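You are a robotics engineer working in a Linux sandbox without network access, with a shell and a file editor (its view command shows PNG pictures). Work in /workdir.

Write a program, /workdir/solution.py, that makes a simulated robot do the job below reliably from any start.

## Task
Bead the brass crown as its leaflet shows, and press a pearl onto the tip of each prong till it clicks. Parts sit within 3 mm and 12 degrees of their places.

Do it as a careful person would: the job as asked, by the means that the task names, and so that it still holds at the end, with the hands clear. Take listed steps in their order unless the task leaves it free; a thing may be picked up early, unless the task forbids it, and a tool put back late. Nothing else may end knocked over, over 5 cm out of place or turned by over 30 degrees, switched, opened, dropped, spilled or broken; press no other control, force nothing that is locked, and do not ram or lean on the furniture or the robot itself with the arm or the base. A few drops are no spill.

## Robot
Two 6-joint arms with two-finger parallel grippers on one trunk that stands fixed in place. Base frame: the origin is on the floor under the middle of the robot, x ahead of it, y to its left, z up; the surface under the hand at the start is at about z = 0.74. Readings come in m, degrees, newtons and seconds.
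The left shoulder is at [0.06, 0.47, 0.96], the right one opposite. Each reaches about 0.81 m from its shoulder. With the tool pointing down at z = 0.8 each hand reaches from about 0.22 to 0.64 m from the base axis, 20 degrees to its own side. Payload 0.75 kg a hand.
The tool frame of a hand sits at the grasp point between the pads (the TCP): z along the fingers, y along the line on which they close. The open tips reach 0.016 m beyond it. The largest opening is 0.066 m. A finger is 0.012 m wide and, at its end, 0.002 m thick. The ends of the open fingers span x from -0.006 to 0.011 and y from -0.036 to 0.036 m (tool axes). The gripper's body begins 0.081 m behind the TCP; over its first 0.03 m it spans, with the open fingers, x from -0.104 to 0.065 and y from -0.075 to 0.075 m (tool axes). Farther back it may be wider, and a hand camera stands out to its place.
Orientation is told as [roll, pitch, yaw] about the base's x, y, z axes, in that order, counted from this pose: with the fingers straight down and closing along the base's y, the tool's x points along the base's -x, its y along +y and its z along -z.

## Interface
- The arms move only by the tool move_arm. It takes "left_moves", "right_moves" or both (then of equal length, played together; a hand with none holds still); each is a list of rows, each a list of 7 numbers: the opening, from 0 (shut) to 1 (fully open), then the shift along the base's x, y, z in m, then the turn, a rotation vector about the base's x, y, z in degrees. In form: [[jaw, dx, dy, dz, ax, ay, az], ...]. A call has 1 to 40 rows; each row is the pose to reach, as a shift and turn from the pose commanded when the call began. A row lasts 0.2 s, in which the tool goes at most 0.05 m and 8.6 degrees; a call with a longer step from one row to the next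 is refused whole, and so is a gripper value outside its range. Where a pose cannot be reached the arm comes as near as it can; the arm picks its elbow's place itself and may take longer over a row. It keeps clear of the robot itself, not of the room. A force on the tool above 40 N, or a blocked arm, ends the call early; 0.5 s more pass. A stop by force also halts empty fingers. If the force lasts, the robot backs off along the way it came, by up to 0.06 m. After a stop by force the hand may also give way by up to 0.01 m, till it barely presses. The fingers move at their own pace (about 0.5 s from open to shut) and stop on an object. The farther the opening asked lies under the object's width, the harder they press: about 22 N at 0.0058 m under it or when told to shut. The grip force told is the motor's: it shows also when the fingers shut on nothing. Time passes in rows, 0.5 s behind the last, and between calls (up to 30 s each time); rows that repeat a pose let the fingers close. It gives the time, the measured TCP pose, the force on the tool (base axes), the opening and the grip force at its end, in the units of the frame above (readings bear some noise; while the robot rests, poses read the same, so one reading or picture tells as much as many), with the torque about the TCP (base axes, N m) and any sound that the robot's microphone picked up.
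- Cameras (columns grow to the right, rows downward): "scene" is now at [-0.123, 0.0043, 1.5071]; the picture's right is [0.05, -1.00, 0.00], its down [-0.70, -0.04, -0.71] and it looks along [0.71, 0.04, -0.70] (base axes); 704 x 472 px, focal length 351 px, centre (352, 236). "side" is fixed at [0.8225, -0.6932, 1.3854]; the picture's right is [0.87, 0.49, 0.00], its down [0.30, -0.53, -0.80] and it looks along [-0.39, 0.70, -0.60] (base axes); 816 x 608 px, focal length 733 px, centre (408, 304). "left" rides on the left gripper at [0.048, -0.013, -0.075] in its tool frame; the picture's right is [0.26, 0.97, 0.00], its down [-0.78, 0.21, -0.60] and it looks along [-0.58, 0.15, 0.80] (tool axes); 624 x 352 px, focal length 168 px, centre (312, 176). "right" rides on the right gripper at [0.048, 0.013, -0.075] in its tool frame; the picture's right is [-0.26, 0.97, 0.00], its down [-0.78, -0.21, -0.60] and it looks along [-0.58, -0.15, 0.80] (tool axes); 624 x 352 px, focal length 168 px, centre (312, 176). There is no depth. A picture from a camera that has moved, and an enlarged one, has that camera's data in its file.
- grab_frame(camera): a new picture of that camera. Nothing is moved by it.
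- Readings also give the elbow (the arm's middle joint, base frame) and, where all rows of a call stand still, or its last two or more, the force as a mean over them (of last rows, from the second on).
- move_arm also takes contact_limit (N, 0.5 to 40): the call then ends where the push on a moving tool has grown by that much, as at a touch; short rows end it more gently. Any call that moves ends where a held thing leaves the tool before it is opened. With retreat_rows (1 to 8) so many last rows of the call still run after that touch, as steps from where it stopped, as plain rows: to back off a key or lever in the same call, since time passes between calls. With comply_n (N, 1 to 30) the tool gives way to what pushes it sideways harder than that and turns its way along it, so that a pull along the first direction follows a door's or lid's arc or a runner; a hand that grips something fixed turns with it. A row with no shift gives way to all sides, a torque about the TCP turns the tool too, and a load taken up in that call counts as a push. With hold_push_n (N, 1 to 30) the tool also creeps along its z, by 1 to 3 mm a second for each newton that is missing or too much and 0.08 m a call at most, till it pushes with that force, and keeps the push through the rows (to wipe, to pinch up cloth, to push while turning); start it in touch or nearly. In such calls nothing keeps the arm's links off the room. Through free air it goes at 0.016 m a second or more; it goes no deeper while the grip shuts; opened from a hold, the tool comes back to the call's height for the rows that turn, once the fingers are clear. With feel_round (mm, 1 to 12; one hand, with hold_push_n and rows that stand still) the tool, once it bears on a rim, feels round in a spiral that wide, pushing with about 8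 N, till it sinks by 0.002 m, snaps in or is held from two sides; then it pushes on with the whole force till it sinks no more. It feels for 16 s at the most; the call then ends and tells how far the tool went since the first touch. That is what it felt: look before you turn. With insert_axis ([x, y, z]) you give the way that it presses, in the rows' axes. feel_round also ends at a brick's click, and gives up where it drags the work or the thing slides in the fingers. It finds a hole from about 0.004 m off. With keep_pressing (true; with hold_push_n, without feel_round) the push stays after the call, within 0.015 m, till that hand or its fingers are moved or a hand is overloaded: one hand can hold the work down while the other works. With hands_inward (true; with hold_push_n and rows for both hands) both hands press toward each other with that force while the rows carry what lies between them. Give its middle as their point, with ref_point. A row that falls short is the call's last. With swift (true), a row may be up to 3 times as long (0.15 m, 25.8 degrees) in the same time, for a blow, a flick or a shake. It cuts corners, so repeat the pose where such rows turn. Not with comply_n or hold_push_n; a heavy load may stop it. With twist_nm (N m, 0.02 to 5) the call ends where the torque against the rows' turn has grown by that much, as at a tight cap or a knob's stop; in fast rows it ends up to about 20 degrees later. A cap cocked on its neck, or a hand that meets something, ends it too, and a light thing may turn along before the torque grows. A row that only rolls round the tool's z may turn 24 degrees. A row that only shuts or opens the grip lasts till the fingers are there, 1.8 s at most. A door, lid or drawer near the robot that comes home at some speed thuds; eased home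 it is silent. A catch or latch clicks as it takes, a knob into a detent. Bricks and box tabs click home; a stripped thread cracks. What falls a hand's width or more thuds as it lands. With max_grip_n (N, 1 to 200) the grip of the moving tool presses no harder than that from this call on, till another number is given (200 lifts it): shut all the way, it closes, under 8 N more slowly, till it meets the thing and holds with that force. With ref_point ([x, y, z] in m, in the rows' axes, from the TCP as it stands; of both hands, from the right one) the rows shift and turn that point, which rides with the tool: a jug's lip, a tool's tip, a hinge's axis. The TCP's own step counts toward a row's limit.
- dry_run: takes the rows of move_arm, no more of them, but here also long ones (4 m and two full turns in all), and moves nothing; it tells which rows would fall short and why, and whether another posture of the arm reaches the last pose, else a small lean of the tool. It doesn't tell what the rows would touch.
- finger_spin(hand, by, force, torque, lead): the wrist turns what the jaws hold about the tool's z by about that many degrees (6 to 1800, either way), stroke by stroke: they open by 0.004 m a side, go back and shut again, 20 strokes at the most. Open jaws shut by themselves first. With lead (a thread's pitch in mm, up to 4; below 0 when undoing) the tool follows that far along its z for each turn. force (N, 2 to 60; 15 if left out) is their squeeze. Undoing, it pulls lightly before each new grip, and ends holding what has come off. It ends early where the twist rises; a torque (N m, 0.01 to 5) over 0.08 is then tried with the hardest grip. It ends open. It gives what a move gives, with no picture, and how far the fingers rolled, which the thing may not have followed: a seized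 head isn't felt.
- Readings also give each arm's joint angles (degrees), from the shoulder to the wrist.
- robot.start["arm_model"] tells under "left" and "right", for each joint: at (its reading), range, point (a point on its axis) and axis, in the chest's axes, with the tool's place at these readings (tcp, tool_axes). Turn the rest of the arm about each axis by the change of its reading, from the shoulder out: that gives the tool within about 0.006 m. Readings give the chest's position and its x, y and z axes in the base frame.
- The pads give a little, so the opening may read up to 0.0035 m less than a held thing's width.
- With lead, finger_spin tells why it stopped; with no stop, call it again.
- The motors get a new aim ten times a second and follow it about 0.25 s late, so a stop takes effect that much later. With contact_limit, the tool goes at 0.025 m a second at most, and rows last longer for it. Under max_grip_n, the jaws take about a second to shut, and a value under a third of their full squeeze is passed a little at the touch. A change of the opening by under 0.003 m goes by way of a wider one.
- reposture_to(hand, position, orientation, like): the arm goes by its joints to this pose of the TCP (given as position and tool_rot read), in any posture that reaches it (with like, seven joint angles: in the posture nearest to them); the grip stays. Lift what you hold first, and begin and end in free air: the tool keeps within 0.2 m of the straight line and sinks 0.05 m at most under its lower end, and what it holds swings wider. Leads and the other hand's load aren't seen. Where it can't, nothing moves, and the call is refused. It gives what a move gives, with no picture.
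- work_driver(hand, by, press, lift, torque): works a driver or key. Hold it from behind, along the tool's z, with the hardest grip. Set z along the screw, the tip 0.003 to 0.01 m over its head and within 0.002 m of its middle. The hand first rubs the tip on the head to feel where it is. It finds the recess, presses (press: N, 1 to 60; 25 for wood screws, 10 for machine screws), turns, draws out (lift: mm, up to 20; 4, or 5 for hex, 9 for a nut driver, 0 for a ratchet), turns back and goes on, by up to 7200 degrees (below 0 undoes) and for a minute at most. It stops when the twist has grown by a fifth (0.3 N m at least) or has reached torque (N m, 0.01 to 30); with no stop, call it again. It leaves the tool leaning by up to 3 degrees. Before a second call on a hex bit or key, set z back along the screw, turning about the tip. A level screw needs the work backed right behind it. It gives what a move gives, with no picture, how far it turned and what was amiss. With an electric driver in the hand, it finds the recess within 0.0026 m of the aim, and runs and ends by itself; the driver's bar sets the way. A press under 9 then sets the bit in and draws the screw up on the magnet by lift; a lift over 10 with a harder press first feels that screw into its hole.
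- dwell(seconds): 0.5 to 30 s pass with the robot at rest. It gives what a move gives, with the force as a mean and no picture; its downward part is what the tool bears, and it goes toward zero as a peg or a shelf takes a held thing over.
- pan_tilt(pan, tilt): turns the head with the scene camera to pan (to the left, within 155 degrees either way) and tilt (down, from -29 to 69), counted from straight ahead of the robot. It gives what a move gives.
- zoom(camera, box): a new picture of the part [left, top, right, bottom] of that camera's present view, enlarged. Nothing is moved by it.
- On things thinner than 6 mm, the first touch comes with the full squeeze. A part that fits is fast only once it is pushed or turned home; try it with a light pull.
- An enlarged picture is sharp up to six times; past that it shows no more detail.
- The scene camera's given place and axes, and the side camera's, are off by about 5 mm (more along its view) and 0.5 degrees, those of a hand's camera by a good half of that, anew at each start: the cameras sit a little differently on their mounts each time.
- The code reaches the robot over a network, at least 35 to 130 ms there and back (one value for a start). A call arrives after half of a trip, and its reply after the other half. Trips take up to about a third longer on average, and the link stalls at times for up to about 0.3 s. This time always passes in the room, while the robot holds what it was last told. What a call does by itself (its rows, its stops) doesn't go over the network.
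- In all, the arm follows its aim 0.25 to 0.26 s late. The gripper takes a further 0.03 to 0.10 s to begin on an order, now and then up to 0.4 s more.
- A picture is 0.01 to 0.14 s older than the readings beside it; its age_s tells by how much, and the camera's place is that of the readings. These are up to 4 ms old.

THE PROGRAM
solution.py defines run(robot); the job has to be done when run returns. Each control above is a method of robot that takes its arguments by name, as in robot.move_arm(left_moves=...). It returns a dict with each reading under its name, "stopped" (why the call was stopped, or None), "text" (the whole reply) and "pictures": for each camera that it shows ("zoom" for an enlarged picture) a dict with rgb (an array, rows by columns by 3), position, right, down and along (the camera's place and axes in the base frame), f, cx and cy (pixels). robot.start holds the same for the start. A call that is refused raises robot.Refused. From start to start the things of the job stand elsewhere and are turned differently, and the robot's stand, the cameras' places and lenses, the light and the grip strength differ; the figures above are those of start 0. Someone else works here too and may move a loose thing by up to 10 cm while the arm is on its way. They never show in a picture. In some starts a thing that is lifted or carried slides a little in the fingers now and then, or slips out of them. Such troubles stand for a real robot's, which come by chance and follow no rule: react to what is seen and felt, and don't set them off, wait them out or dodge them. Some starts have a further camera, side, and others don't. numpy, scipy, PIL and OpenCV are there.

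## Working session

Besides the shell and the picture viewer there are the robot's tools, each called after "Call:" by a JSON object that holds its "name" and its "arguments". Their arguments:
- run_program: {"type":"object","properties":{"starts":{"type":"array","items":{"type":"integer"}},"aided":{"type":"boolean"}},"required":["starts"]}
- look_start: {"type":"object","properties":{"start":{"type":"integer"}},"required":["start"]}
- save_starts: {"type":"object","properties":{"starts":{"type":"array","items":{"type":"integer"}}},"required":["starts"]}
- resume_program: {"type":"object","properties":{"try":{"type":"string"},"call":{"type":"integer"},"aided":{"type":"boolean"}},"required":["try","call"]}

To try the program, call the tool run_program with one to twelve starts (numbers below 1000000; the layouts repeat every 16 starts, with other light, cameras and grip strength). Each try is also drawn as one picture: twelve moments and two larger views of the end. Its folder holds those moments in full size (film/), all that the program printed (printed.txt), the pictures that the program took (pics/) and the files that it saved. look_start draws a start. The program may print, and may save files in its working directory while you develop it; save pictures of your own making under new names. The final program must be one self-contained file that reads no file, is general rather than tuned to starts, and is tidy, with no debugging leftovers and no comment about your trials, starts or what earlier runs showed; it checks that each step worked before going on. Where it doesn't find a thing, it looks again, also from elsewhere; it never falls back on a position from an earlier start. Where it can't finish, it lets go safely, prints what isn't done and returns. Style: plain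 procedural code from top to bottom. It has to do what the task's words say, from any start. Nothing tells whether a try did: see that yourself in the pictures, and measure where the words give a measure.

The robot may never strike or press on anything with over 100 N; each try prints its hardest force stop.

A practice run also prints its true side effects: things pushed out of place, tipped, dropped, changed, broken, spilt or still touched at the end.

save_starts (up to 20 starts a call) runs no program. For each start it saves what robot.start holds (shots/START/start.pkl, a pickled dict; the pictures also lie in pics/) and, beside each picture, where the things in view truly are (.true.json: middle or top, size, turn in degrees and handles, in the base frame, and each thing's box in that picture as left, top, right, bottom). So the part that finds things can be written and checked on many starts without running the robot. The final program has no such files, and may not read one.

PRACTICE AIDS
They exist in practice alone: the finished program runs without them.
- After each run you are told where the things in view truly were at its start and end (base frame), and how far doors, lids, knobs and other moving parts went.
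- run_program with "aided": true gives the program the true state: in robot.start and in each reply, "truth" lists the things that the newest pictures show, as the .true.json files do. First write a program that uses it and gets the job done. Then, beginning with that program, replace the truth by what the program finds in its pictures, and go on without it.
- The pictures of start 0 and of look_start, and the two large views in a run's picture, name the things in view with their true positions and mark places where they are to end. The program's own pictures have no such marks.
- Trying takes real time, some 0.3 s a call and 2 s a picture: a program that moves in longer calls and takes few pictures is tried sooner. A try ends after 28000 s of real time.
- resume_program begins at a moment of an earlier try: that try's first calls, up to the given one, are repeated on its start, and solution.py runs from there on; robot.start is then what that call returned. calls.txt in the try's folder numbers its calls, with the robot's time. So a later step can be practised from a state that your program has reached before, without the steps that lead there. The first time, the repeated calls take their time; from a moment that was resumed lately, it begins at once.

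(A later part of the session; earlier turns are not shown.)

```bash
cd /workdir && wc -l src/*.py && cat src/p0_head.py src/p1_arm.py
```

```text
   31 src/dev.py
   81 src/p0_head.py
  280 src/p1_arm.py
  350 src/p2_vision.py
   81 src/p3_setup.py
  180 src/p4_survey.py
  224 src/p5_plan.py
  398 src/p6_job.py
 1625 total
"""Thread the crown's beads onto its prongs and press a pearl onto each tip.

Lengths are in metres and joint angles in degrees. A hand's "toe" is the point midway between
the lowest corners of its two fingertips.
"""
import itertools

import cv2
import numpy as np
from scipy.spatial.transform import Rotation

UP = np.array([0.0, 0.0, 1.0])
TABLE = 0.74
NO_WAY = {"cost": np.inf}

# The leaflet's steps: what goes onto which prong, counted from the robot's left
STEPS = (
    dict(enumerate(("blue", "green", "red", "green", "red", "green", "blue"))),
    {3: "red"},
    {3: "yellow"},
    dict.fromkeys(range(7), "pearl"),
)

# The arms and grippers
SIDES = {"left": 1, "right": -1}
TOOL_DOWN = np.diag([-1.0, 1.0, -1.0])
WRIST_TO_TOOL = np.array([[0.0, 0.0, 1.0], [0.0, 1.0, 0.0], [-1.0, 0.0, 0.0]])
JOINT_AXES = (2, 1, 1, 0, 1, 0)
LINKS = np.array([[0, 0, 0], [0.05955, 0, 0.3], [0.3, 0, 0], [0, 0, 0], [0, 0, 0], [0.19974, 0, 0]])
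JOINT_LOW = np.array([-170, -100, 6, -170, -100, -170])
JOINT_HIGH = np.array([170, 67, 174, 170, 120, 170])
STIFFNESS = np.array([43, 265, 227, 10.4, 37, 10.4])
STOP_SCATTER = np.array([0.08, 0.08, 0.15, 0.2, 0.13])
LEAST_STEP = np.array([0.2, 0.2, 0.4, 0.25, 0.15])
FULL_GAP = 0.066
TOE = np.array([0.0071, 0.0, 0.0159])
FINGER = np.array([[-0.2, 1.5, 0.4], [0, 0, 0], [-9.8, 0, 0], [8.2, 18.4, -39.6], [-28.5, 5.3, -40],
                   [12, 5.3, -40]]) / 1000
FINGER_EDGES = (((0, 0.012, 0.014), (0, 0.0053, 0.008)), ((0, 0.0082, 0.01), (0.0016, 0.0184, 0.028)),
                ((-0.0098, -0.0285, -0.035), (0.0015, 0.0065, 0.01)))
BODY_EDGES = ((0.02, 0.075, -0.091), (0.02, 0.075, -0.12), (-0.04, 0.075, -0.091), (0.04, 0.03, -0.087),
              (0.058, 0.03, -0.087), (0.058, 0.03, -0.115), (-0.111, 0.03, -0.09))
CROWN_TILTS = (34, 38, 42, 46)
TABLE_TILTS = (4, 10, 16, 22, 28, 34, 40, 46)
LIGHT_GRIP, FULL_GRIP = 14, 200

# The crown, in its own axes: x away from the tall prong, z up from the tops of the cups
CUP_HEIGHT = 0.042
RING = 0.076
PRONG_ANGLES = np.radians(180 + 27 * np.arange(-3, 4))
CUPS = RING * np.c_[np.cos(PRONG_ANGLES), np.sin(PRONG_ANGLES), np.zeros(7)]
PRONG_LENGTHS = np.array([23, 23, 27, 53, 27, 23, 23]) / 1000
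LAST_SLIDE = 0.005
STAND_RADIUS, STAND_HEIGHT = 0.097, 0.024

# The trays, in their own axes, and the millimetre grid on which the table is mapped
TRAY_HALF = np.array([0.08, 0.1, 0])
TRAY_FLOOR, TRAY_RIM = 0.006, 0.012
TRAY_PINS = {
    "left": [(x, y, 0) for x in (-0.045, 0, 0.045) for y in (-0.0675, -0.0225, 0.0225, 0.0675)],
    "right": [(0.025 if k % 2 == 0 else -0.025, 0.0225 * k, 0) for k in range(-3, 4)],
}
GRID_X, GRID_Y = np.arange(0.4, 0.8, 0.001), np.arange(-0.6, 0.6, 0.001)

# The parts: their radius at heights above their underside, in millimetres
ROUND_BEAD = ([0, 0.3, 0.9, 1.85, 3.1, 4.6, 6.15, 7.7, 9.25, 10.8, 12.3, 13.55, 14.5, 15.1, 15.4],
              [2.8, 4.06, 5.56, 6.57, 7.19, 7.61, 7.83, 7.88, 7.83, 7.61, 7.19, 6.57, 5.56, 4.06, 2.8])
BIG_BEAD = ([0, 0.39, 1.17, 2.33, 3.9, 5.88, 7.8, 9.73, 11.66, 13.58, 15.56, 17.13, 18.29, 19.07, 19.46],
            [3.79, 5.04, 6.59, 7.77, 8.57, 9.09, 9.33, 9.38, 9.33, 9.09, 8.57, 7.77, 6.59, 5.04, 3.79])
PROFILES = {
    "blue": ROUND_BEAD,
    "green": ROUND_BEAD,
    "purple": ROUND_BEAD,
    "red": BIG_BEAD,
    "orange": BIG_BEAD,
    "yellow": ([0, 0.22, 0.67, 1.35, 2.25, 3.37, 4.5, 5.6, 6.7, 7.83, 8.95, 9.85, 10.53, 10.98, 11.2],
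               [4.3, 5.1, 6.12, 7.0, 7.68, 8.16, 8.38, 8.42, 8.38, 8.16, 7.68, 7.0, 6.12, 5.1, 4.3]),
    "pearl": ([0, 0.92, 2.05, 3.35, 4.78, 6.27, 7.76, 9.2, 10.55, 11.72, 12.68, 13.39, 13.83, 13.98],
              [3.98, 5.14, 6.12, 6.86, 7.31, 7.49, 7.37, 6.96, 6.29, 5.34, 4.21, 2.9, 1.48, 0]),
}

# ---------------------------------------------------------------- geometry

def unit(v):
    return v / np.linalg.norm(v, axis=-1, keepdims=True)


def turn(axis, angle):
    """Rotation by an angle in radians about coordinate axis 0, 1 or 2."""
    i, j = (axis + 1) % 3, (axis + 2) % 3
    matrix = np.eye(3)
    matrix[i, i] = matrix[j, j] = np.cos(angle)
    matrix[j, i] = np.sin(angle)
    matrix[i, j] = -matrix[j, i]
    return matrix


def yaw_of(axes):
    return np.arctan2(axes[1, 0], axes[0, 0])


def spin(vector):
    return Rotation.from_rotvec(vector).as_matrix()


def spin_between(start, end):
    return Rotation.from_matrix(end @ start.T).as_rotvec()


def leaning(heading, tilt):
    """Axes of a hand that points down, leaning by tilt toward a compass heading."""
    return turn(2, np.radians(heading)) @ turn(1, -np.radians(tilt)) @ TOOL_DOWN


def shoulder(arm):
    return np.array([0.06, 0.47 * arm["side"], 0.96])


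def bearing(arm, point):
    offset = point - shoulder(arm)
    return np.degrees(np.arctan2(offset[1], offset[0]))


def chain(arm, joints):
    """TCP position, tool axes and Jacobian (per degree) in a posture."""
    signs = np.where(np.array(JOINT_AXES) == 1, 1, -arm["side"])
    angles = np.radians(signs * joints - [0, 0, 90, 0, 0, 0])
    point, axes, pivots, hinges = shoulder(arm), np.eye(3), [], []
    for axis, sign, angle, link in zip(JOINT_AXES, signs, angles, LINKS):
        pivots.append(point)
        hinges.append(sign * axes[:, axis])
        axes = axes @ turn(axis, angle)
        point = point + axes @ link
    jacobian = np.hstack([np.cross(hinges, point - np.array(pivots)), hinges]).T
    return point, axes @ WRIST_TO_TOOL, np.radians(jacobian)


def hand_pose(arm, joints):
    """Where the toe is, and the hand's axes, after calibration."""
    point, axes, _ = chain(arm, joints)
    return point + axes @ arm["toe"], axes @ arm["twist"]


def posture(arm, toe, axes):
    """Joint angles that give the hand this pose, or None where it is out of reach."""
    tool = axes @ arm["twist"].T
    wrist = toe - tool @ (arm["toe"] + LINKS[5, 0] * UP) - shoulder(arm)
    out, span = np.hypot(*wrist[:2]), np.linalg.norm(wrist)
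    upper, fore = np.linalg.norm(LINKS[1]), LINKS[2, 0]
    if not 0.15 < span < upper + fore - 0.008:
        return None
    rise = np.arctan2(wrist[2], out) + np.arccos((upper**2 + span**2 - fore**2) / (2 * upper * span))
    lift = np.arctan2(LINKS[1, 2], LINKS[1, 0]) - rise
    droop = -np.arctan2(wrist[2] - upper * np.sin(rise), out - upper * np.cos(rise))
    swing = np.arctan2(wrist[1], wrist[0])
    rest = (turn(2, swing) @ turn(1, droop)).T @ tool @ WRIST_TO_TOOL.T
    roll = (np.arctan2(rest[1, 0], -rest[2, 0]) + np.pi / 2) % np.pi - np.pi / 2
    rest = turn(0, -roll) @ rest
    pitch = np.arctan2(-rest[2, 0], rest[0, 0])
    twirl = np.arctan2(-rest[1, 2], rest[1, 1])
    side = arm["side"]
    joints = np.degrees([-side * swing, lift, droop - lift + np.pi / 2, -side * roll, pitch, -side * twirl])
    return joints if np.all((joints > JOINT_LOW) & (joints < JOINT_HIGH)) else None


def posture_near(arm, joints, toe, axes):
    """The posture next to the given one that brings the toe to a point, about in these axes."""
    weights = np.array([1000, 1000, 1000, 60, 60, 60])
    start = joints
    for _ in range(8):
        now, now_axes = hand_pose(arm, joints)
        error = np.r_[toe - now, spin_between(now_axes, axes)] * weights
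        rows = np.vstack([chain(arm, joints)[2] * weights[:, None], 0.06 * np.eye(6)])
        joints = joints + np.linalg.lstsq(rows, np.r_[error, 0.06 * (start - joints)], rcond=None)[0]
    return joints


def toe_of(arm):
    return hand_pose(arm, arm["now"])[0]


def shifted(arm, joints, shift):
    toe, axes = hand_pose(arm, joints)
    return posture_near(arm, joints, toe + shift, axes)


# ---------------------------------------------------------------- moving the soft arms

def read_pose(reply, name):
    axes = Rotation.from_euler("xyz", reply[name + "_tool_rot"], degrees=True).as_matrix()
    return np.array(reply[name + "_position"]), axes @ TOOL_DOWN


def take_readings(cell, reply):
    """Store a reply's readings; the coarse joint angles are sharpened by the finer pose."""
    weights = np.r_[[12000] * 3, [1150] * 3]
    for name, arm in cell["arms"].items():
        if name + "_position" not in reply:
            continue
        joints = np.delete(reply[name + "_joint angles"], 2)
        point, axes = read_pose(reply, name)
        now, now_axes, jacobian = chain(arm, joints)
        error = np.r_[point - now, spin_between(now_axes, axes)] * weights
        rows = np.vstack([jacobian * weights[:, None], 33 * np.eye(6)])
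        arm["now"] = joints + np.linalg.lstsq(rows, np.r_[error, np.zeros(6)], rcond=None)[0]
        arm["gap"] = reply[name + "_finger_gap"]
    cell["heard"] += " " + str(reply.get("heard") or "")
    cell["reply"] = reply  #dbg


def lead(arm, joints, way):
    """How far a command must lie off a posture to bear the weight and beat friction one way."""
    point, _, jacobian = chain(arm, joints)
    far = (np.hypot(*(point - shoulder(arm))[:2]) - 0.35) / 0.33
    sag = -np.degrees(jacobian[2]) * [0, 0, 1.17, 1.5, 1.5, 0] + [0, 0.5 + 0.85 * far, 0, 0, 0, 0]
    band = np.array([0.17, 0.5 + 0.5 * far, 0.4, 0.3, 0.2, 0.25])
    return band * way - sag


def anchor(cell, arm, joints):
    """Go to a posture by the joints, so that the arm's command is known exactly again."""
    aim = joints + lead(arm, joints, 0)
    point, axes, _ = chain(arm, aim)
    angles = Rotation.from_matrix(axes @ TOOL_DOWN).as_euler("xyz", degrees=True)
    try:
        take_readings(cell, cell["robot"].reposture_to(
            hand=arm["name"], position=point.tolist(), orientation=angles.tolist(),
            like=np.insert(aim, 2, 0).tolist()))
        arm["aim"] = aim
    except cell["robot"].Refused:
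        say("REFUSED")  #dbg
        arm["aim"] = arm["now"] + lead(arm, arm["now"], 0)


def rows_between(arm, start, end, pace, turning):
    """How many rows lie between two postures, at so many metres and radians to a row."""
    (a, a_axes, _), (b, b_axes, _) = chain(arm, start), chain(arm, end)
    return max(np.linalg.norm(b - a) / pace, np.linalg.norm(spin_between(a_axes, b_axes)) / turning)


def play(cell, arm, aims, jaw=None):
    """Send joint commands as rows. Tells whether all of them were played."""
    arm["jaw"] = arm["jaw"] if jaw is None else jaw
    aims = [aim for a, b in zip([arm["aim"]] + aims, aims)
            for aim in np.linspace(a, b, int(rows_between(arm, a, b, 0.04, 0.12)) + 2)[1:]]
    for first in range(0, len(aims), 40):
        start, start_axes, _ = chain(arm, arm["aim"])
        rows = []
        for aim in aims[first:first + 40]:
            point, axes, _ = chain(arm, aim)
            rows.append(np.r_[arm["jaw"], point - start, np.degrees(spin_between(start_axes, axes))].tolist())
        before = arm["now"], arm["aim"]  #dbg
        reply = cell["robot"].move_arm(**{arm["name"] + "_moves": rows})
        take_readings(cell, reply)
        arm["aim"] = aim
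        note("play", hand=arm["name"], before=before, aims=aims[first:first + 40], now=arm["now"])  #dbg
        if reply["stopped"] or "out of reach" in reply["text"]:
            say("stopped:", reply["stopped"], reply["text"][:300])  #dbg
            anchor(cell, arm, arm["now"])
            return False
    if abs(arm["now"][3] - arm["aim"][3]) > 2.5 + 25 / max(abs(arm["now"][4]), 2):
        say("wrist drift", arm["now"], arm["aim"])  #dbg
        anchor(cell, arm, arm["now"])
    return True


def stretch(arm, start, end, pace):
    """Postures along a smooth joint move, about one pace of the hand apart."""
    length = max(rows_between(arm, start, end, pace, 0.08), np.abs(end - start).max() / 9, abs(end[0] - start[0]) / 2.4)
    steps = np.linspace(0, 1, int(1.15 * length) + 3)
    steps = np.sin(np.pi / 2 * steps)**2
    path = start + np.outer(steps, end - start)
    # The forearm and the hand don't turn against each other while the wrist is straight.
    bent = np.minimum(np.abs(path[1:, 4]), np.abs(path[:-1, 4])).clip(0.01, 8)**2
    bent = np.r_[0, np.cumsum(bent * np.diff(steps))]
    late = (bent / bent[-1] - steps) * (end[3] - start[3])
    return path + np.outer(late, [0, 0, 0, 1, 0, -1])


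def move(cell, arm, goals, jaw=None, pace=0.025):
    """Lead the measured joints through these postures."""
    aims, start = [], arm["now"]
    for goal in goals:
        way = np.sign(goal - start) * (np.abs(goal - start) > 0.02)
        aims += [joints + lead(arm, joints, way) for joints in stretch(arm, start, goal, pace)]
        start = goal
    return play(cell, arm, aims, jaw)


def glide(cell, arm, shift, pace):
    """Shift the hand along a straight line, one pace to a row."""
    count = int(np.linalg.norm(shift) / pace) + 1
    path = [shifted(arm, arm["now"], shift * min(k / count, 1)) for k in range(count + 2)]
    way = np.sign(path[-1] - path[0]) * (np.abs(path[-1] - path[0]) > 0.02)
    return play(cell, arm, [joints + lead(arm, joints, way) for joints in path])


def sway(cell, arm, pivot, axis, angle, force):
    """Turn the hand about an axis to one side, to the other and back, while it presses down."""
    toe, axes = hand_pose(arm, arm["now"])
    joints, aims = arm["now"], []
    for share in np.sin(np.linspace(0, 2 * np.pi, 25))[1:]:
        turned = spin(np.radians(share * angle) * axis)
        pose = pivot + turned @ (toe - pivot), turned @ axes
        if posture(arm, *pose) is not None:
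            step = posture_near(arm, joints, *pose) - joints
            joints = joints + step
            push = np.degrees(np.degrees(chain(arm, joints)[2][2]) * force / STIFFNESS)
            aims.append(joints + lead(arm, joints, np.sign(step) * (np.abs(step) > 0.02)) - push)
    return play(cell, arm, aims)


def set_jaw(cell, arm, jaw, rows=3):
    """Open or shut the fingers while every joint rests in the middle of its friction."""
    return play(cell, arm, [arm["now"] + lead(arm, arm["now"], 0)] * rows, jaw)


def limit_grip(cell, arm, newtons):
    rows = {arm["name"] + "_moves": [[arm["jaw"], 0, 0, 0, 0, 0, 0]]}
    take_readings(cell, cell["robot"].move_arm(max_grip_n=newtons, **rows))


def nudge(arm, error, measure):
    """The joint step that best removes an error of the toe, given how joints stick and scatter."""
    jacobian = chain(arm, arm["now"])[2][:, :5]
    effect = np.vstack([measure @ jacobian[:3], 14 * jacobian[3:]])
    wanted = np.r_[measure @ error, np.zeros(3)]
    best, best_cost = np.zeros(5), wanted @ wanted
    for used in itertools.product((False, True), repeat=5):
        used = np.array(used)
        if not used.any():
            continue
        step = np.zeros(5)
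        step[used] = np.linalg.lstsq(effect[:, used], wanted, rcond=None)[0]
        real = np.sign(step) * np.maximum(np.abs(step), LEAST_STEP)
        cost = np.sum((effect @ real - wanted)**2) + np.sum((effect * STOP_SCATTER * used)**2)
        if cost < best_cost:
            best, best_cost = step, cost
    if not best.any():
        best = np.linalg.lstsq(effect, wanted, rcond=None)[0]
    return np.r_[best, 0]


def settle(cell, arm, toe, directions, slack, tries=8):
    """Nudge the toe to a point till it is within the slack along each of three directions."""
    measure = directions / np.array(slack)[:, None]
    for attempt in range(tries + 1):
        error = toe - hand_pose(arm, arm["now"])[0]
        note("settle", hand=arm["name"], attempt=attempt, error=directions @ error, slack=slack)  #dbg
        if np.abs(measure @ error).max() <= 1:
            return True
        if attempt == tries or not move(cell, arm, [arm["now"] + nudge(arm, error, measure)]):
            return False


def hand_directions(arm):
    """Rows: level and ahead of the hand, level and along its closing line, and up."""
    across = unit(hand_pose(arm, arm["now"])[1][:, 1] * [1, 1, 0])
    return np.array([np.cross(across, UP), across, UP])
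```

```bash
cd /workdir && cat src/p5_plan.py
```

```text
# ---------------------------------------------------------------- choosing grips and paths

def obstacles(cell, but_part=None, but_prong=None):
    """All that a hand must keep clear of, without the part or the prong that it works on."""
    crown = cell["crown"]
    angles = np.radians(np.arange(0, 360, 3))
    band = crown[1] + RING * np.c_[np.cos(angles), np.sin(angles), 0 * angles]
    pieces = [cell["furniture"], posts(band, 0.002, crown[1][2] - 0.003)]
    things = [(part["kind"], part["foot"]) for part in cell["parts"] if part is not but_part]
    for prong, stack in enumerate(cell["stacks"]):
        if prong != but_prong:
            tip = prong_tip(crown, prong)
            pieces += [posts(tip, 0.0012, tip[2]), posts(tip, 0.006, crown[1][2])]
            things += [(kind, seat(crown, prong, stack[:k])) for k, kind in enumerate(stack)]
    for kind, foot in things:
        for width, height in ((1, 0.75), (0.75, 1)):
            pieces.append(posts(foot, width * part_radius(kind), foot[2] + height * part_height(kind)))
    return np.vstack(pieces)


def hand_points(gaps):
    """Points on the edges of a hand, from its toe and in its axes, with the fingers at these gaps."""
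    depths = np.array([0, 2, 4, 7, 10, 14, 19, 25, 32, 40, 52, 66, 80]) / 1000
    edges = [np.c_[np.interp(depths, (0, 0.04, 0.08), xs), np.interp(depths, (0, 0.04, 0.08), ys), -depths]
             for xs, ys in FINGER_EDGES]
    finger = np.vstack(edges + [[[-0.003, 0.0015, 0], [-0.0065, 0.0015, 0]]])
    fingers = [(finger + [0, gap / 2, 0]) * [1, side, 1] for gap in gaps for side in (1, -1)]
    body = [(x, y, z) for x, half, z in BODY_EDGES for y in np.linspace(-half, half, int(half / 0.006) + 1)]
    return np.vstack(fingers + [body])


def clearance(toe, axes, points, walls):
    """The least room that a hand has; its far parts need more, as their place is less sure."""
    placed = toe + points @ axes.T
    doubt = 0.06 * np.linalg.norm(points, axis=1)
    room = np.min((placed[:, 2] - TABLE - doubt)[doubt > 0.004])
    low = placed[:, 2] - doubt < walls[:, 3].max(initial=0) + 0.02
    near = np.all((walls[:, :2] + walls[:, 2:3] + 0.02 > placed[:, :2].min(0))
                  & (walls[:, :2] - walls[:, 2:3] - 0.02 < placed[:, :2].max(0)), axis=1)
    placed, doubt, walls = placed[low], doubt[low], walls[near]
    aside = np.hypot(placed[:, :1] - walls[:, 0], placed[:, 1:2] - walls[:, 1]) - walls[:, 2]
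    above = placed[:, 2:] - walls[:, 3]
    gaps = np.hypot(aside.clip(0), above.clip(0)) + np.maximum(aside, above).clip(max=0)
    return min(room, np.min(gaps - doubt[:, None], initial=1))


def make_grip(arm, kind, foot, heading, tilt, spare, walls):
    """A grip with a part's waist well within the fingertips. It costs more the less room the hand has."""
    ahead, axes, width = turn(2, np.radians(heading))[:, 0], leaning(heading, tilt), 2 * part_radius(kind)
    offset = 0.0007 * UP - (part_height(kind) / 2 - 0.0007) * np.tan(np.radians(45 - tilt)) * ahead
    beyond = 0.012 * unit((foot - shoulder(arm)) * [1, 1, 0])
    if any(posture(arm, foot + offset + beyond + lift * UP, axes) is None for lift in (0, 0.05)):
        return NO_WAY
    sight = np.linspace(axes.T @ (0.005 * UP - offset), arm["eye"] - arm["toe"], 20)[2:10]
    points = np.vstack([hand_points((width, width + spare, width + 2 * spare)), sight])
    room = clearance(foot + offset, axes, points, above_floor(walls, foot))
    return dict(cost=0.5 * max(0, 4.5 - 1000 * room)**2, arm=arm, heading=heading, tilt=tilt, foot=foot, offset=offset,
                room=room,  #dbg
                joints=posture(arm, foot + offset, axes), jaw=(width + 2 * spare) / FULL_GAP)


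def above_floor(walls, foot):
    """For a part on the table, a tray or the stand, only what rises above that is in the way."""
    return walls[walls[:, 3] > foot[2] + 0.002] if foot[2] < TABLE + CUP_HEIGHT - 0.01 else walls


def dearer(option, extra):
    return dict(option, cost=option["cost"] + extra)


def cheapest(options):
    return min(options, key=lambda option: option["cost"], default=NO_WAY)


def best_grip(arm, kind, foot, tilt, walls, spares, failed=()):
    """The heading and the opening at which a leaning hand has the most room around a part."""
    best = NO_WAY
    for offset, spare in itertools.product(sorted(range(-80, 81, 8), key=abs), spares):
        heading = bearing(arm, foot) + offset
        cost = (offset / 28)**2 + 350 * (spares[0] - spare)
        cost += sum(12 * np.exp(-((heading - other) / 15)**2) for other in failed)
        if cost < best["cost"]:
            best = cheapest([best, dearer(make_grip(arm, kind, foot, heading, tilt, spare, walls), cost)])
    return best


def pick_grips(cell, arm, part, tilts):
    """A part's best grip at each tilt, away from the headings that have failed on it."""
    walls = obstacles(cell, but_part=part)
    failed = [heading for place, name, heading in cell["failed"]
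              if name == arm["name"] and np.linalg.norm(place - part["foot"]) < 0.008]
    return [best_grip(arm, part["kind"], part["foot"], tilt, walls, (0.008, 0.005, 0.003), failed) for tilt in tilts]


def room_at(walls, spot):
    return np.min(np.linalg.norm(walls[:, :2] - spot[:2], axis=1) - walls[:, 2])


def free_spots(walls, near):
    """Places on the bare table in front of the crown, the nearest first."""
    spots = [np.array([x, y, TABLE]) for x in np.arange(0.31, 0.46, 0.035) for y in np.arange(-0.35, 0.36, 0.035)]
    return sorted((spot for spot in spots if room_at(walls, spot) > 0.035), key=lambda spot: np.linalg.norm(spot - near))


def plan_relay(cell, part, taker):
    """How to move a part to a free spot from which an arm can take it to the crown."""
    kind, walls, options = part["kind"], obstacles(cell, but_part=part), []
    for giver in cell["arms"].values():
        take = cheapest(dearer(grip, ((tilt - 30) / 12)**2)
                        for grip, tilt in zip(pick_grips(cell, giver, part, TABLE_TILTS), TABLE_TILTS))
        for spot in free_spots(walls, part["foot"]):
            cost = take["cost"] + 6 * np.linalg.norm(spot - part["foot"])
            if cost < cheapest(options)["cost"]:
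                leave = best_grip(giver, kind, spot, take["tilt"], walls, (0.005,))
                retake = best_grip(taker, kind, spot, CROWN_TILTS[1], walls, (0.008,))
                options.append(dict(cost=cost + leave["cost"] + retake["cost"], part=part, take=take, leave=leave))
    return cheapest(options)


def pin_under(cell, part):
    """The tray on whose pin a part may be caught and the way to that pin, or None."""
    for name, (axes, middle) in cell["trays"].items():
        for way in (middle + np.array(TRAY_PINS[name]) @ axes.T - part["foot"]) * [1, 1, 0]:
            if np.linalg.norm(way) < part_radius(part["kind"]) + 0.0015:
                return name, way
    return None


def plan_loosening(cell, part):
    """How to draw a part off a pin with a steep hand, and to set it down only a short way off.

    The tray follows a part that is caught, and turns with it till two of its ten flats lie on the
    pads. So further grips keep to those flats, and none is made once the tray has strayed.
    """
    kind, foot, walls = part["kind"], part["foot"], obstacles(cell, but_part=part)
    tray, way = pin_under(cell, part)
    (axes, middle), (home_axes, home) = cell["trays"][tray], cell["homes"][tray]
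    earlier = [grip["heading"] for grip in cell["loosened"] if np.linalg.norm(grip["foot"] - foot) < 0.03]
    if len(earlier) >= 8 or np.linalg.norm(middle - home) > 0.035 or abs(yaw_of(home_axes.T @ axes)) > 0.42:
        return NO_WAY
    take = NO_WAY
    headings = earlier[0] + np.arange(0, 360, 36) if earlier else np.arange(0, 360, 6)
    for arm, tilt, heading in itertools.product(cell["arms"].values(), range(4, 47, 3), headings):
        askew = (heading - np.degrees(np.arctan2(way[1], way[0])) + 90) % 180 - 90
        cost = (askew / 15)**2 + (tilt / 8)**2 + ((heading - bearing(arm, foot) + 180) % 360 - 180)**2 / 60**2
        if cost < take["cost"]:
            take = cheapest([take, dearer(make_grip(arm, kind, foot, heading, tilt, 0.006, walls), cost)])
    if take["cost"] == np.inf:
        return NO_WAY
    take["offset"] = take["offset"] - 0.001 * turn(2, np.radians(take["heading"]))[:, 0]
    leaves = []
    for length, angle in itertools.product((0.012, 0.016, 0.02), np.radians(np.arange(0, 360, 20))):
        shift = length * turn(2, angle)[:, 0]
        if room_at(above_floor(walls, foot), foot + shift) > part_radius(kind) + 0.005:
            leave = make_grip(take["arm"], kind, foot + shift, take["heading"], take["tilt"], 0.005, walls)
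            leaves.append(dearer(leave, 100 * np.linalg.norm(middle + shift - home)))
    leave = cheapest(leaves)
    return dict(cost=take["cost"] + leave["cost"], part=part, take=take, leave=leave, pinned=True)


def plan_next(cell, wanted):
    """The easiest next move toward filling these prongs: onto one, to a free spot or off a pin."""
    direct, takers, takes = [], {}, {}
    parts = [part for kind in sorted(set(wanted.values()))
             for part in [part for part in cell["parts"] if part["kind"] == kind][:lacking(cell, kind)]]
    pinned = [part for part in parts if pin_under(cell, part)]
    parts = [part for part in parts if not pin_under(cell, part)]
    for (prong, kind), arm in itertools.product(wanted.items(), cell["arms"].values()):
        if arm["side"] * (prong - 3) > 0:
            continue
        goal = seat(cell["crown"], prong, cell["stacks"][prong]) + UP * LAST_SLIDE * (kind != "pearl")
        walls = obstacles(cell, but_prong=prong)
        leaves = [best_grip(arm, kind, goal, tilt, walls, (0.004, 0.002)) for tilt in CROWN_TILTS]
        if cheapest(leaves)["cost"] < takers.get(prong, (np.inf,))[0]:
            takers[prong] = cheapest(leaves)["cost"], arm
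        for index, part in enumerate(parts):
            if part["kind"] != kind or cheapest(leaves)["cost"] == np.inf:
                continue
            if (index, arm["name"]) not in takes:
                takes[index, arm["name"]] = pick_grips(cell, arm, part, CROWN_TILTS)
            for take, leave, tilt in zip(takes[index, arm["name"]], leaves, CROWN_TILTS):
                cost = take["cost"] + leave["cost"] + ((tilt - 38) / 6)**2
                order = 2 * (arm is not cell["busy"]) - 4 * arm["side"] * part["foot"][1] - 0.5 * (prong == 3)
                direct.append(dict(cost=cost + order, effort=cost, part=part, take=take, leave=leave, prong=prong))
    easy = cheapest(option for option in direct if option["effort"] < 7)
    if easy["cost"] < np.inf:
        return easy
    options = [dict(option, cost=option["effort"]) for option in direct]
    for part in parts:
        needy = [takers[prong] for prong in takers if wanted[prong] == part["kind"]]
        if needy and part.get("relayed", 0) < 2:
            effort, taker = min(needy, key=lambda need: need[0])
            options.append(dearer(plan_relay(cell, part, taker), effort + 4))
    return cheapest(options + [dearer(plan_loosening(cell, part), 30) for part in pinned])


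def clear_path(cell, arm, goal, jaw):
    """Postures that lead to a goal over a path that is no higher than it needs to be."""
    ends = arm["now"], goal
    heights = [hand_pose(arm, end)[0][2] for end in ends]
    points, walls = hand_points((arm["gap"], FULL_GAP * (jaw or 0))), obstacles(cell)
    for height in np.arange(TABLE + 0.04, TABLE + 0.15, 0.01):
        start, end = (shifted(arm, joints, UP * max(0, height - z)) for joints, z in zip(ends, heights))
        if all(clearance(*hand_pose(arm, joints), points, walls) > 0.014 for joints in stretch(arm, start, end, 0.012)):
            break
    note("travel", height=height)  #dbg
    return [start] * int(height > heights[0]) + [end] + [goal] * int(height > heights[1])


def travel(cell, arm, goal, jaw=None):
    """Go to a posture with the other arm out of the way. A move that ends early is taken up once more."""
    for other in cell["arms"].values():
        if other is not arm and other is cell["busy"]:
            rest(cell, other)
    cell["busy"] = arm
    return any(move(cell, arm, clear_path(cell, arm, goal, jaw), jaw) for _ in range(2))


def rest(cell, arm):
    if arm is cell["busy"]:
        travel(cell, arm, rest_posture(arm))
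        cell["busy"] = None
```

```bash
cd /workdir && cat src/p6_job.py
```

```text
# ---------------------------------------------------------------- picking up and setting down

def locate(view, kind, foot, reach):
    """The foot of an upright part near this place in a hand's picture, or None."""
    pose, _ = slide(view, part_outline, kind, (np.eye(3), foot), reach)
    pose, share = fit_part(view, kind, pose)
    inner = project(view, pose[1] + 0.6 * part_body(kind) + 0.2 * part_height(kind) * UP)
    likeness = sample(view["maps"]["white" if kind == "pearl" else kind], inner[None]).mean()
    note("locate", kind=kind, guess=foot, foot=pose[1], share=share, likeness=likeness)  #dbg
    return pose[1] if share > 0.25 and likeness > 0.4 else None


def expected_error(cell, arm, place):
    """How far from the head's map this hand will find a place, going by the places it has seen."""
    places, errors = np.array([(cell["stand"], np.zeros(3))] + arm["errors"]).transpose(1, 0, 2)
    weights = 1 / (np.sum((places - place)**2, axis=1) + 0.05**2)**2
    return weights @ errors / weights.sum()


def holding(arm, kind):
    return arm["jaw"] == 0 and abs(arm["gap"] - 2 * part_radius(kind) + 0.001) < 0.004


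def reach_for(cell, part, grip):
    """Lead the open fingers around a part by sight. Gives its foot as the hand sees it, or None."""
    arm, kind = grip["arm"], part["kind"]
    foot = part["foot"] + expected_error(cell, arm, part["foot"])
    travel(cell, arm, shifted(arm, grip["joints"], foot - part["foot"] + 0.033 * UP), grip["jaw"])
    for reach in (0.022, 0.008, 0.008, 0.008, 0.008, 0.008):
        view = snap(cell, arm["name"], foot + UP * part_height(kind) / 2, reach + part_radius(kind) + 0.004)
        hide_hand(view, arm)
        foot = locate(view, kind, foot, reach)
        if foot is None:
            cell["empty"].append(part["foot"])
            return None
        goal, directions = foot + grip["offset"], hand_directions(arm)
        error = goal - toe_of(arm)
        say("see", kind, directions @ error)  #dbg
        if error[2] > -0.008:
            settle(cell, arm, goal, directions, (0.001, 0.0005, 0.0009), tries=4)
            say("before grip", directions @ (goal - toe_of(arm)))  #dbg
            if np.all(np.abs(directions @ (goal - toe_of(arm))) < (0.0022, 0.0012, 0.0022)):
                return foot
        elif np.linalg.norm(error[:2]) > 0.003:
            move(cell, arm, [shifted(arm, arm["now"], error + 0.024 * UP)], pace=0.012)
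        else:
            glide(cell, arm, error + 0.002 * UP, 0.005)
    return None


def take_hold(cell, part, grip):
    """Shut the fingers on a part. Gives where its foot lies from the toe, in the hand's axes, or None."""
    arm = grip["arm"]
    foot = reach_for(cell, part, grip)
    if foot is not None:
        arm["errors"].append((part["foot"], foot - part["foot"]))
        set_jaw(cell, arm, 0, rows=4)
        say("gap", arm["gap"])  #dbg
        if holding(arm, part["kind"]):
            toe, axes = hand_pose(arm, arm["now"])
            cell["parts"] = [other for other in cell["parts"] if other is not part]
            return axes.T @ (foot - toe) * [1, 0, 1]
        set_jaw(cell, arm, grip["jaw"])
    cell["failed"].append((part["foot"], arm["name"], grip["heading"]))
    return None


def held_middle(arm, kind, held):
    toe, axes = hand_pose(arm, arm["now"])
    return toe + axes @ held + UP * part_height(kind) / 2


def let_go(cell, arm, jaw):
    """Open the fingers a little and draw them back the way they point."""
    set_jaw(cell, arm, jaw, rows=4)
    move(cell, arm, [shifted(arm, arm["now"], 0.01 * UP - 0.02 * hand_pose(arm, arm["now"])[1][:, 2])], pace=0.008)


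def lower_to_rest(cell, arm, kind):
    """Lower the held part till the ground stops it, and ease off. Tells whether it is still held."""
    for _ in range(8):
        height = toe_of(arm)[2]
        if not holding(arm, kind):
            return False
        glide(cell, arm, -0.006 * UP, 0.002)
        say("lowered", toe_of(arm)[2] - height)  #dbg
        if height - toe_of(arm)[2] < 0.002:
            break
    set_jaw(cell, arm, 0, rows=2)
    return True


def set_down(cell, part, grip):
    """Carry the held part to a place on the table and leave it there."""
    arm = grip["arm"]
    travel(cell, arm, shifted(arm, grip["joints"], expected_error(cell, arm, grip["foot"]) + 0.012 * UP))
    if not lower_to_rest(cell, arm, part["kind"]):
        return False
    let_go(cell, arm, grip["jaw"])
    cell["parts"].insert(0, dict(part, foot=grip["foot"], relayed=part.get("relayed", 0) + 1))
    return True


def put_aside(cell, plan):
    """Set the held part down on a free spot that the hand reaches at its tilt, or where it came from."""
    walls, part, take = obstacles(cell), plan["part"], plan["take"]
    grips = [best_grip(take["arm"], part["kind"], spot, take["tilt"], walls, (0.005,))
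             for spot in free_spots(walls, plan["leave"]["foot"])[:20]]
    set_down(cell, part, cheapest(grips + [dearer(take, 100)]))


def sight_held(cell, arm, kind, held):
    """From a picture, where the held part's foot now lies from the toe and how far its top leans ahead."""
    toe, axes = hand_pose(arm, arm["now"])
    view = snap(cell, arm["name"], held_middle(arm, kind, held), 0.025)
    (_, foot), _ = fit_part(view, kind, (np.eye(3), toe + axes @ held), (3, 1, 0.3), sizes=(0,))
    return axes.T @ (foot - toe), 0 if kind == "pearl" else lean_of(view, kind, foot, axes[:, 1])


def draw_off_pin(cell, arm, kind, held):
    """Pull gently upward till the hand bears no load. Gives the part's lean, or None where it slips."""
    first = held = sight_held(cell, arm, kind, held)[0]
    raised = shifted(arm, arm["now"], 0.012 * UP)
    play(cell, arm, [raised + lead(arm, raised, 0)])
    for seconds in [3] * 5 + [6] * 4 + [15] * 3 + [30] * 12:
        reply = cell["robot"].dwell(seconds=seconds)
        take_readings(cell, reply)
        held, lean = sight_held(cell, arm, kind, held)
        say("hang", seconds, "h %.1f" % (1000 * (toe_of(arm) - hand_pose(arm, raised)[0])[2] + 12), "F %.1f" % reply[arm["name"] + "_mean force"][2], "slip", held - first, "lean", lean, "gap", arm["gap"])  #dbg
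        if not holding(arm, kind) or np.linalg.norm(held - first) > 0.004:
            return None
        if seconds == 30 and reply[arm["name"] + "_mean force"][2] > -0.3:
            break
    return lean


def loosen(cell, plan):
    """Draw a part off the pin that it may be caught on, and stand it upright beside it."""
    take, kind = plan["take"], plan["part"]["kind"]
    arm = take["arm"]
    cell["loosened"].append(take)
    limit_grip(cell, arm, LIGHT_GRIP)
    held = take_hold(cell, plan["part"], take)
    lean = None if held is None else draw_off_pin(cell, arm, kind, held)
    if lean is not None:
        toe, axes = hand_pose(arm, arm["now"])
        middle, upright = held_middle(arm, kind, held), spin(-np.radians(lean) * (abs(lean) > 6) * axes[:, 1])
        move(cell, arm, [posture_near(arm, arm["now"], middle + upright @ (toe - middle) + 0.003 * UP, upright @ axes)])
        glide(cell, arm, plan["leave"]["foot"] - take["foot"], 0.004)
        say("shifted", lean, sight_held(cell, arm, kind, held))  #dbg
        lower_to_rest(cell, arm, kind)
    let_go(cell, arm, take["jaw"])
    limit_grip(cell, arm, FULL_GRIP)


# ---------------------------------------------------------------- threading

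def hide_threaded(cell, view, crown):
    for kind, foot in threaded(cell, crown):
        hide(view, 1.1 * part_body(kind) + foot)


def sight_prong(cell, arm, load):
    """From one picture, update where the part lies in the hand and where the crown stands."""
    if not holding(arm, load["kind"]):
        return False
    kind, crown = load["kind"], load["crown"]
    toe, axes = hand_pose(arm, arm["now"])
    cups = crown[1] + CUPS[np.abs(np.arange(7) - np.clip(load["prong"], 2, 4)) <= 2] @ crown[0].T
    lens = camera(cell, arm["name"])
    cups = cups[(cups - lens["eye"]) @ lens["axes"][:, 2] > 0.06]
    view = snap(cell, arm["name"], np.vstack([cups - 0.01 * UP, toe]), 0.018)
    (_, foot), share = fit_part(view, kind, (np.eye(3), toe + axes @ load["held"]), (3, 1, 0.3), sizes=(0,))
    note("track", foot=foot, share=share, shift=axes.T @ (foot - toe) - load["held"])  #dbg
    hide_hand(view, arm)
    hide(view, part_body(kind) + foot)
    hide_threaded(cell, view, crown)
    crown = find_crown(view, crown, 0.012)
    if share < 0.28 or crown is None:
        say("NO SIGHT", share, crown is None)  #dbg
        return False
    load.update(held=axes.T @ (foot - toe), crown=crown)
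    return True


def from_tip(arm, load):
    """How far the held part's foot is ahead of its prong's tip, beside it and above it."""
    toe, axes = hand_pose(arm, arm["now"])
    return hand_directions(arm) @ (toe + axes @ load["held"] - prong_tip(load["crown"], load["prong"]))


def line_up(cell, arm, load, ahead):
    """Bring the held part over its prong's tip by sight, so far ahead of it."""
    for _ in range(6):
        if not sight_prong(cell, arm, load):
            return False
        say("over", from_tip(arm, load), "held", load["held"])  #dbg
        error, directions = np.array([ahead, 0, 0.003]) - from_tip(arm, load), hand_directions(arm)
        settled = settle(cell, arm, toe_of(arm) + error @ directions, directions, (0.0005, 0.0005, 0.0012))
        if settled and np.linalg.norm(error) < 0.0025:
            say("aligned", from_tip(arm, load))  #dbg
            return True
    return False


def clicked(cell):
    return "snap" in cell["heard"] or "click" in cell["heard"]


def lower_onto_tip(cell, arm, load):
    """Lower the held part gently. Tells whether the prong's tip is then inside it."""
    for depth in (0.004 if load["kind"] == "pearl" else 0.005, 0.006):
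        glide(cell, arm, -UP * (from_tip(arm, load)[2] + depth), 0.002)
        if clicked(cell):
            say("clicked on the way")  #dbg
            return True
        if not sight_prong(cell, arm, load):
            return False
        offset = from_tip(arm, load)
        say("lowered", offset, "held", load["held"])  #dbg
        if offset[2] > -0.0018 or np.linalg.norm(offset[:2]) > 0.003:
            return False
        if offset[2] < -0.0034:
            return True
    return False


def start_on_prong(cell, arm, load):
    """Get the prong's tip into the held part. After a miss, aim a little nearer or farther."""
    for ahead in (0, -0.001, 0.001, -0.002, 0.002):
        if not line_up(cell, arm, load, ahead):
            break
        if lower_onto_tip(cell, arm, load):
            return True
        glide(cell, arm, UP * (0.006 - from_tip(arm, load)[2]), 0.003)
    glide(cell, arm, 0.012 * UP, 0.003)
    return False


def press_home(cell, arm, load):
    """Lean on the held pearl till it clicks. Swaying the hand straightens one that sits askew."""
    step = np.array([0, 0.2, 0, 0, 0, 0])
    for direction, angle in ((None, 0), (None, 0), (1, 8), (0, 6), (1, 14)):
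        if clicked(cell):
            break
        if direction is None:
            play(cell, arm, [arm["aim"] + step * k for k in (1, 2, 2)])
        else:
            sway(cell, arm, held_middle(arm, "pearl", load["held"]), hand_directions(arm)[direction], angle, 5)
        say("pressed", direction, angle, cell["heard"].strip(), cell["reply"][arm["name"] + "_force"])  #dbg
    set_jaw(cell, arm, 0, rows=2)
    return clicked(cell)


def comes_off(cell, arm, load):
    """Pull lightly at a pearl that gave no click. One that holds to its prong is lowered again."""
    glide(cell, arm, 0.007 * UP, 0.002)
    loose = sight_prong(cell, arm, load) and from_tip(arm, load)[2] > -0.0055
    say("NO CLICK", loose, from_tip(arm, load), load["held"])  #dbg
    glide(cell, arm, (0.014 if loose else -0.005) * UP, 0.002)
    return loose


def thread(cell, kind, grip, held, prong):
    """Put the held part onto a prong: a bead down to its seat, a pearl till it clicks."""
    arm, tip = grip["arm"], prong_tip(cell["crown"], prong)
    load = dict(kind=kind, held=held, prong=prong, crown=cell["crown"])
    travel(cell, arm, shifted(arm, grip["joints"], tip + 0.012 * UP - grip["foot"]))
    cell["heard"] = ""
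    if not start_on_prong(cell, arm, load):
        return False
    if kind != "pearl":
        glide(cell, arm, UP * min(grip["foot"][2] - tip[2] - from_tip(arm, load)[2], -0.003), 0.003)
    elif not press_home(cell, arm, load):
        if comes_off(cell, arm, load):
            return False
        cell["unclicked"].append(prong)
    let_go(cell, arm, grip["jaw"])
    cell["stacks"][prong].append(kind)
    return True


# ---------------------------------------------------------------- the job

def get_ready(cell):
    """Calibrate the cameras and the hands against the crown. Each gets several views to do it from."""
    for arm in cell["arms"].values():
        found = any(calibrate_fingers(cell, arm, tilt) for tilt in (15, 25, 5, 35))
        move(cell, arm, [rest_posture(arm)])
        if not found:
            return False
    if not any(calibrate_head(cell, tilt) for tilt in (48, 42, 54)):
        return False
    survey(cell)
    return all(any(calibrate_hand(cell, cell["arms"][name], tilt) for tilt in (38, 46, 32))
               for name in ("right", "left"))


def inspect_crown(cell):
    """Find the crown anew from the head. Gives the prongs whose top part isn't seen on them."""
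    for arm in cell["arms"].values():
        rest(cell, arm)
    for reach in (0.012, 0.12):
        view = snap(cell, "scene", cell["crown"][1], 0.08 + reach)
        hide_threaded(cell, view, cell["crown"])
        seen = find_crown(view, cell["crown"], reach)
        if seen is not None:
            break
    else:
        return [prong for prong, stack in enumerate(cell["stacks"]) if stack]
    cell["crown"] = turn(2, yaw_of(seen[0])), onto_level(view, project(view, seen[1]), TABLE + CUP_HEIGHT)
    bare = []
    for prong, stack in enumerate(cell["stacks"]):
        for kind in stack[-1:]:
            spots = seat(seen, prong, stack[:-1]) + 0.4 * part_body(kind) + 0.3 * part_height(kind) * UP
            likeness = sample(view["maps"]["white" if kind == "pearl" else kind], project(view, spots)[None]).mean()
            note("inspect", prong=prong, kind=kind, likeness=likeness)  #dbg
            if likeness < 0.3:
                say("NOT SEEN", prong, kind, likeness)  #dbg
                bare.append(prong)
    return bare


def take_stock(cell):
    """Look over the crown and the table. A part that lies about instead of on its prong is wanted again."""
    bare = inspect_crown(cell)
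    survey(cell)
    cell["unseen"] = []
    for prong in bare:
        if surplus(cell, cell["parts"], cell["stacks"][prong][-1]) > 0:
            cell["stacks"][prong].pop()
        else:
            cell["unseen"].append(prong)


def carry_out(cell, plan):
    """Make one planned move. Tells whether the part is surely where it was to go."""
    part, arm = plan["part"], plan["take"]["arm"]
    say("PLAN", arm["name"], part["kind"], part["foot"], plan.get("prong", plan["leave"]["foot"]), "tilt", plan["take"]["tilt"], "room", plan["take"]["room"], plan["leave"]["room"], "pinned %.0f" % plan["take"]["heading"] if "pinned" in plan else "")  #dbg
    note("plan", plan={k: ({a: b for a, b in v.items() if a != "arm"} if isinstance(v, dict) else v) for k, v in plan.items()}, hand=arm["name"])  #dbg
    if "pinned" in plan:
        loosen(cell, plan)
        return False
    held = take_hold(cell, part, plan["take"])
    if held is None:
        return False
    if not glide(cell, arm, 0.016 * UP, 0.005):
        lower_to_rest(cell, arm, part["kind"])
        let_go(cell, arm, plan["take"]["jaw"])
        return False
    if "prong" not in plan:
        return set_down(cell, part, plan["leave"])
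    if thread(cell, part["kind"], plan["leave"], held, plan["prong"]):
        return True
    if holding(arm, part["kind"]):
        put_aside(cell, plan)
    return False


def open_places(cell, number):
    """What the leaflet's step with this number still wants, by prong."""
    return {prong: kind for prong, kind in STEPS[number].items()
            if len(cell["stacks"][prong]) < sum(prong in step for step in STEPS[:number + 1])}


def follow_leaflet(cell):
    """Work through the steps in their order, taking stock after each step and after each doubtful move."""
    doubts = idle = 0
    while doubts <= 16 and idle <= 2:
        number = next((number for number in range(len(STEPS)) if open_places(cell, number)), None)
        if number is None:
            return
        plan = plan_next(cell, open_places(cell, number))
        idle = idle + 1 if plan["cost"] == np.inf else 0
        sure = not idle and carry_out(cell, plan)
        if not sure: say("SETBACK", doubts + 1, plan["cost"], "loosening" * ("pinned" in plan))  #dbg
        if not sure or not open_places(cell, number):
            take_stock(cell)
        if not sure:
            doubts += 1
            search_by_hand(cell)


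def run(robot):
    cell = dict(robot=robot, arms={name: new_arm(robot.start, name) for name in SIDES},
                stacks=[[] for _ in CUPS], busy=None, heard="", trays={}, homes={},
                failed=[], empty=[], loosened=[], unseen=[], unclicked=[])
    take_readings(cell, robot.start)
    if get_ready(cell):
        follow_leaflet(cell)
    for arm in cell["arms"].values():
        rest(cell, arm)
    undone = [f"no {kind} on prong {prong + 1}" for number in range(len(STEPS))
              for prong, kind in open_places(cell, number).items()]
    undone += [f"the top part isn't seen on prong {prong + 1}" for prong in cell["unseen"]]
    undone += [f"the pearl on prong {prong + 1} hasn't clicked" for prong in cell["unclicked"]]
    print("Not done: " + "; ".join(undone) if undone else "The crown is beaded and every pearl is pressed home.")
```

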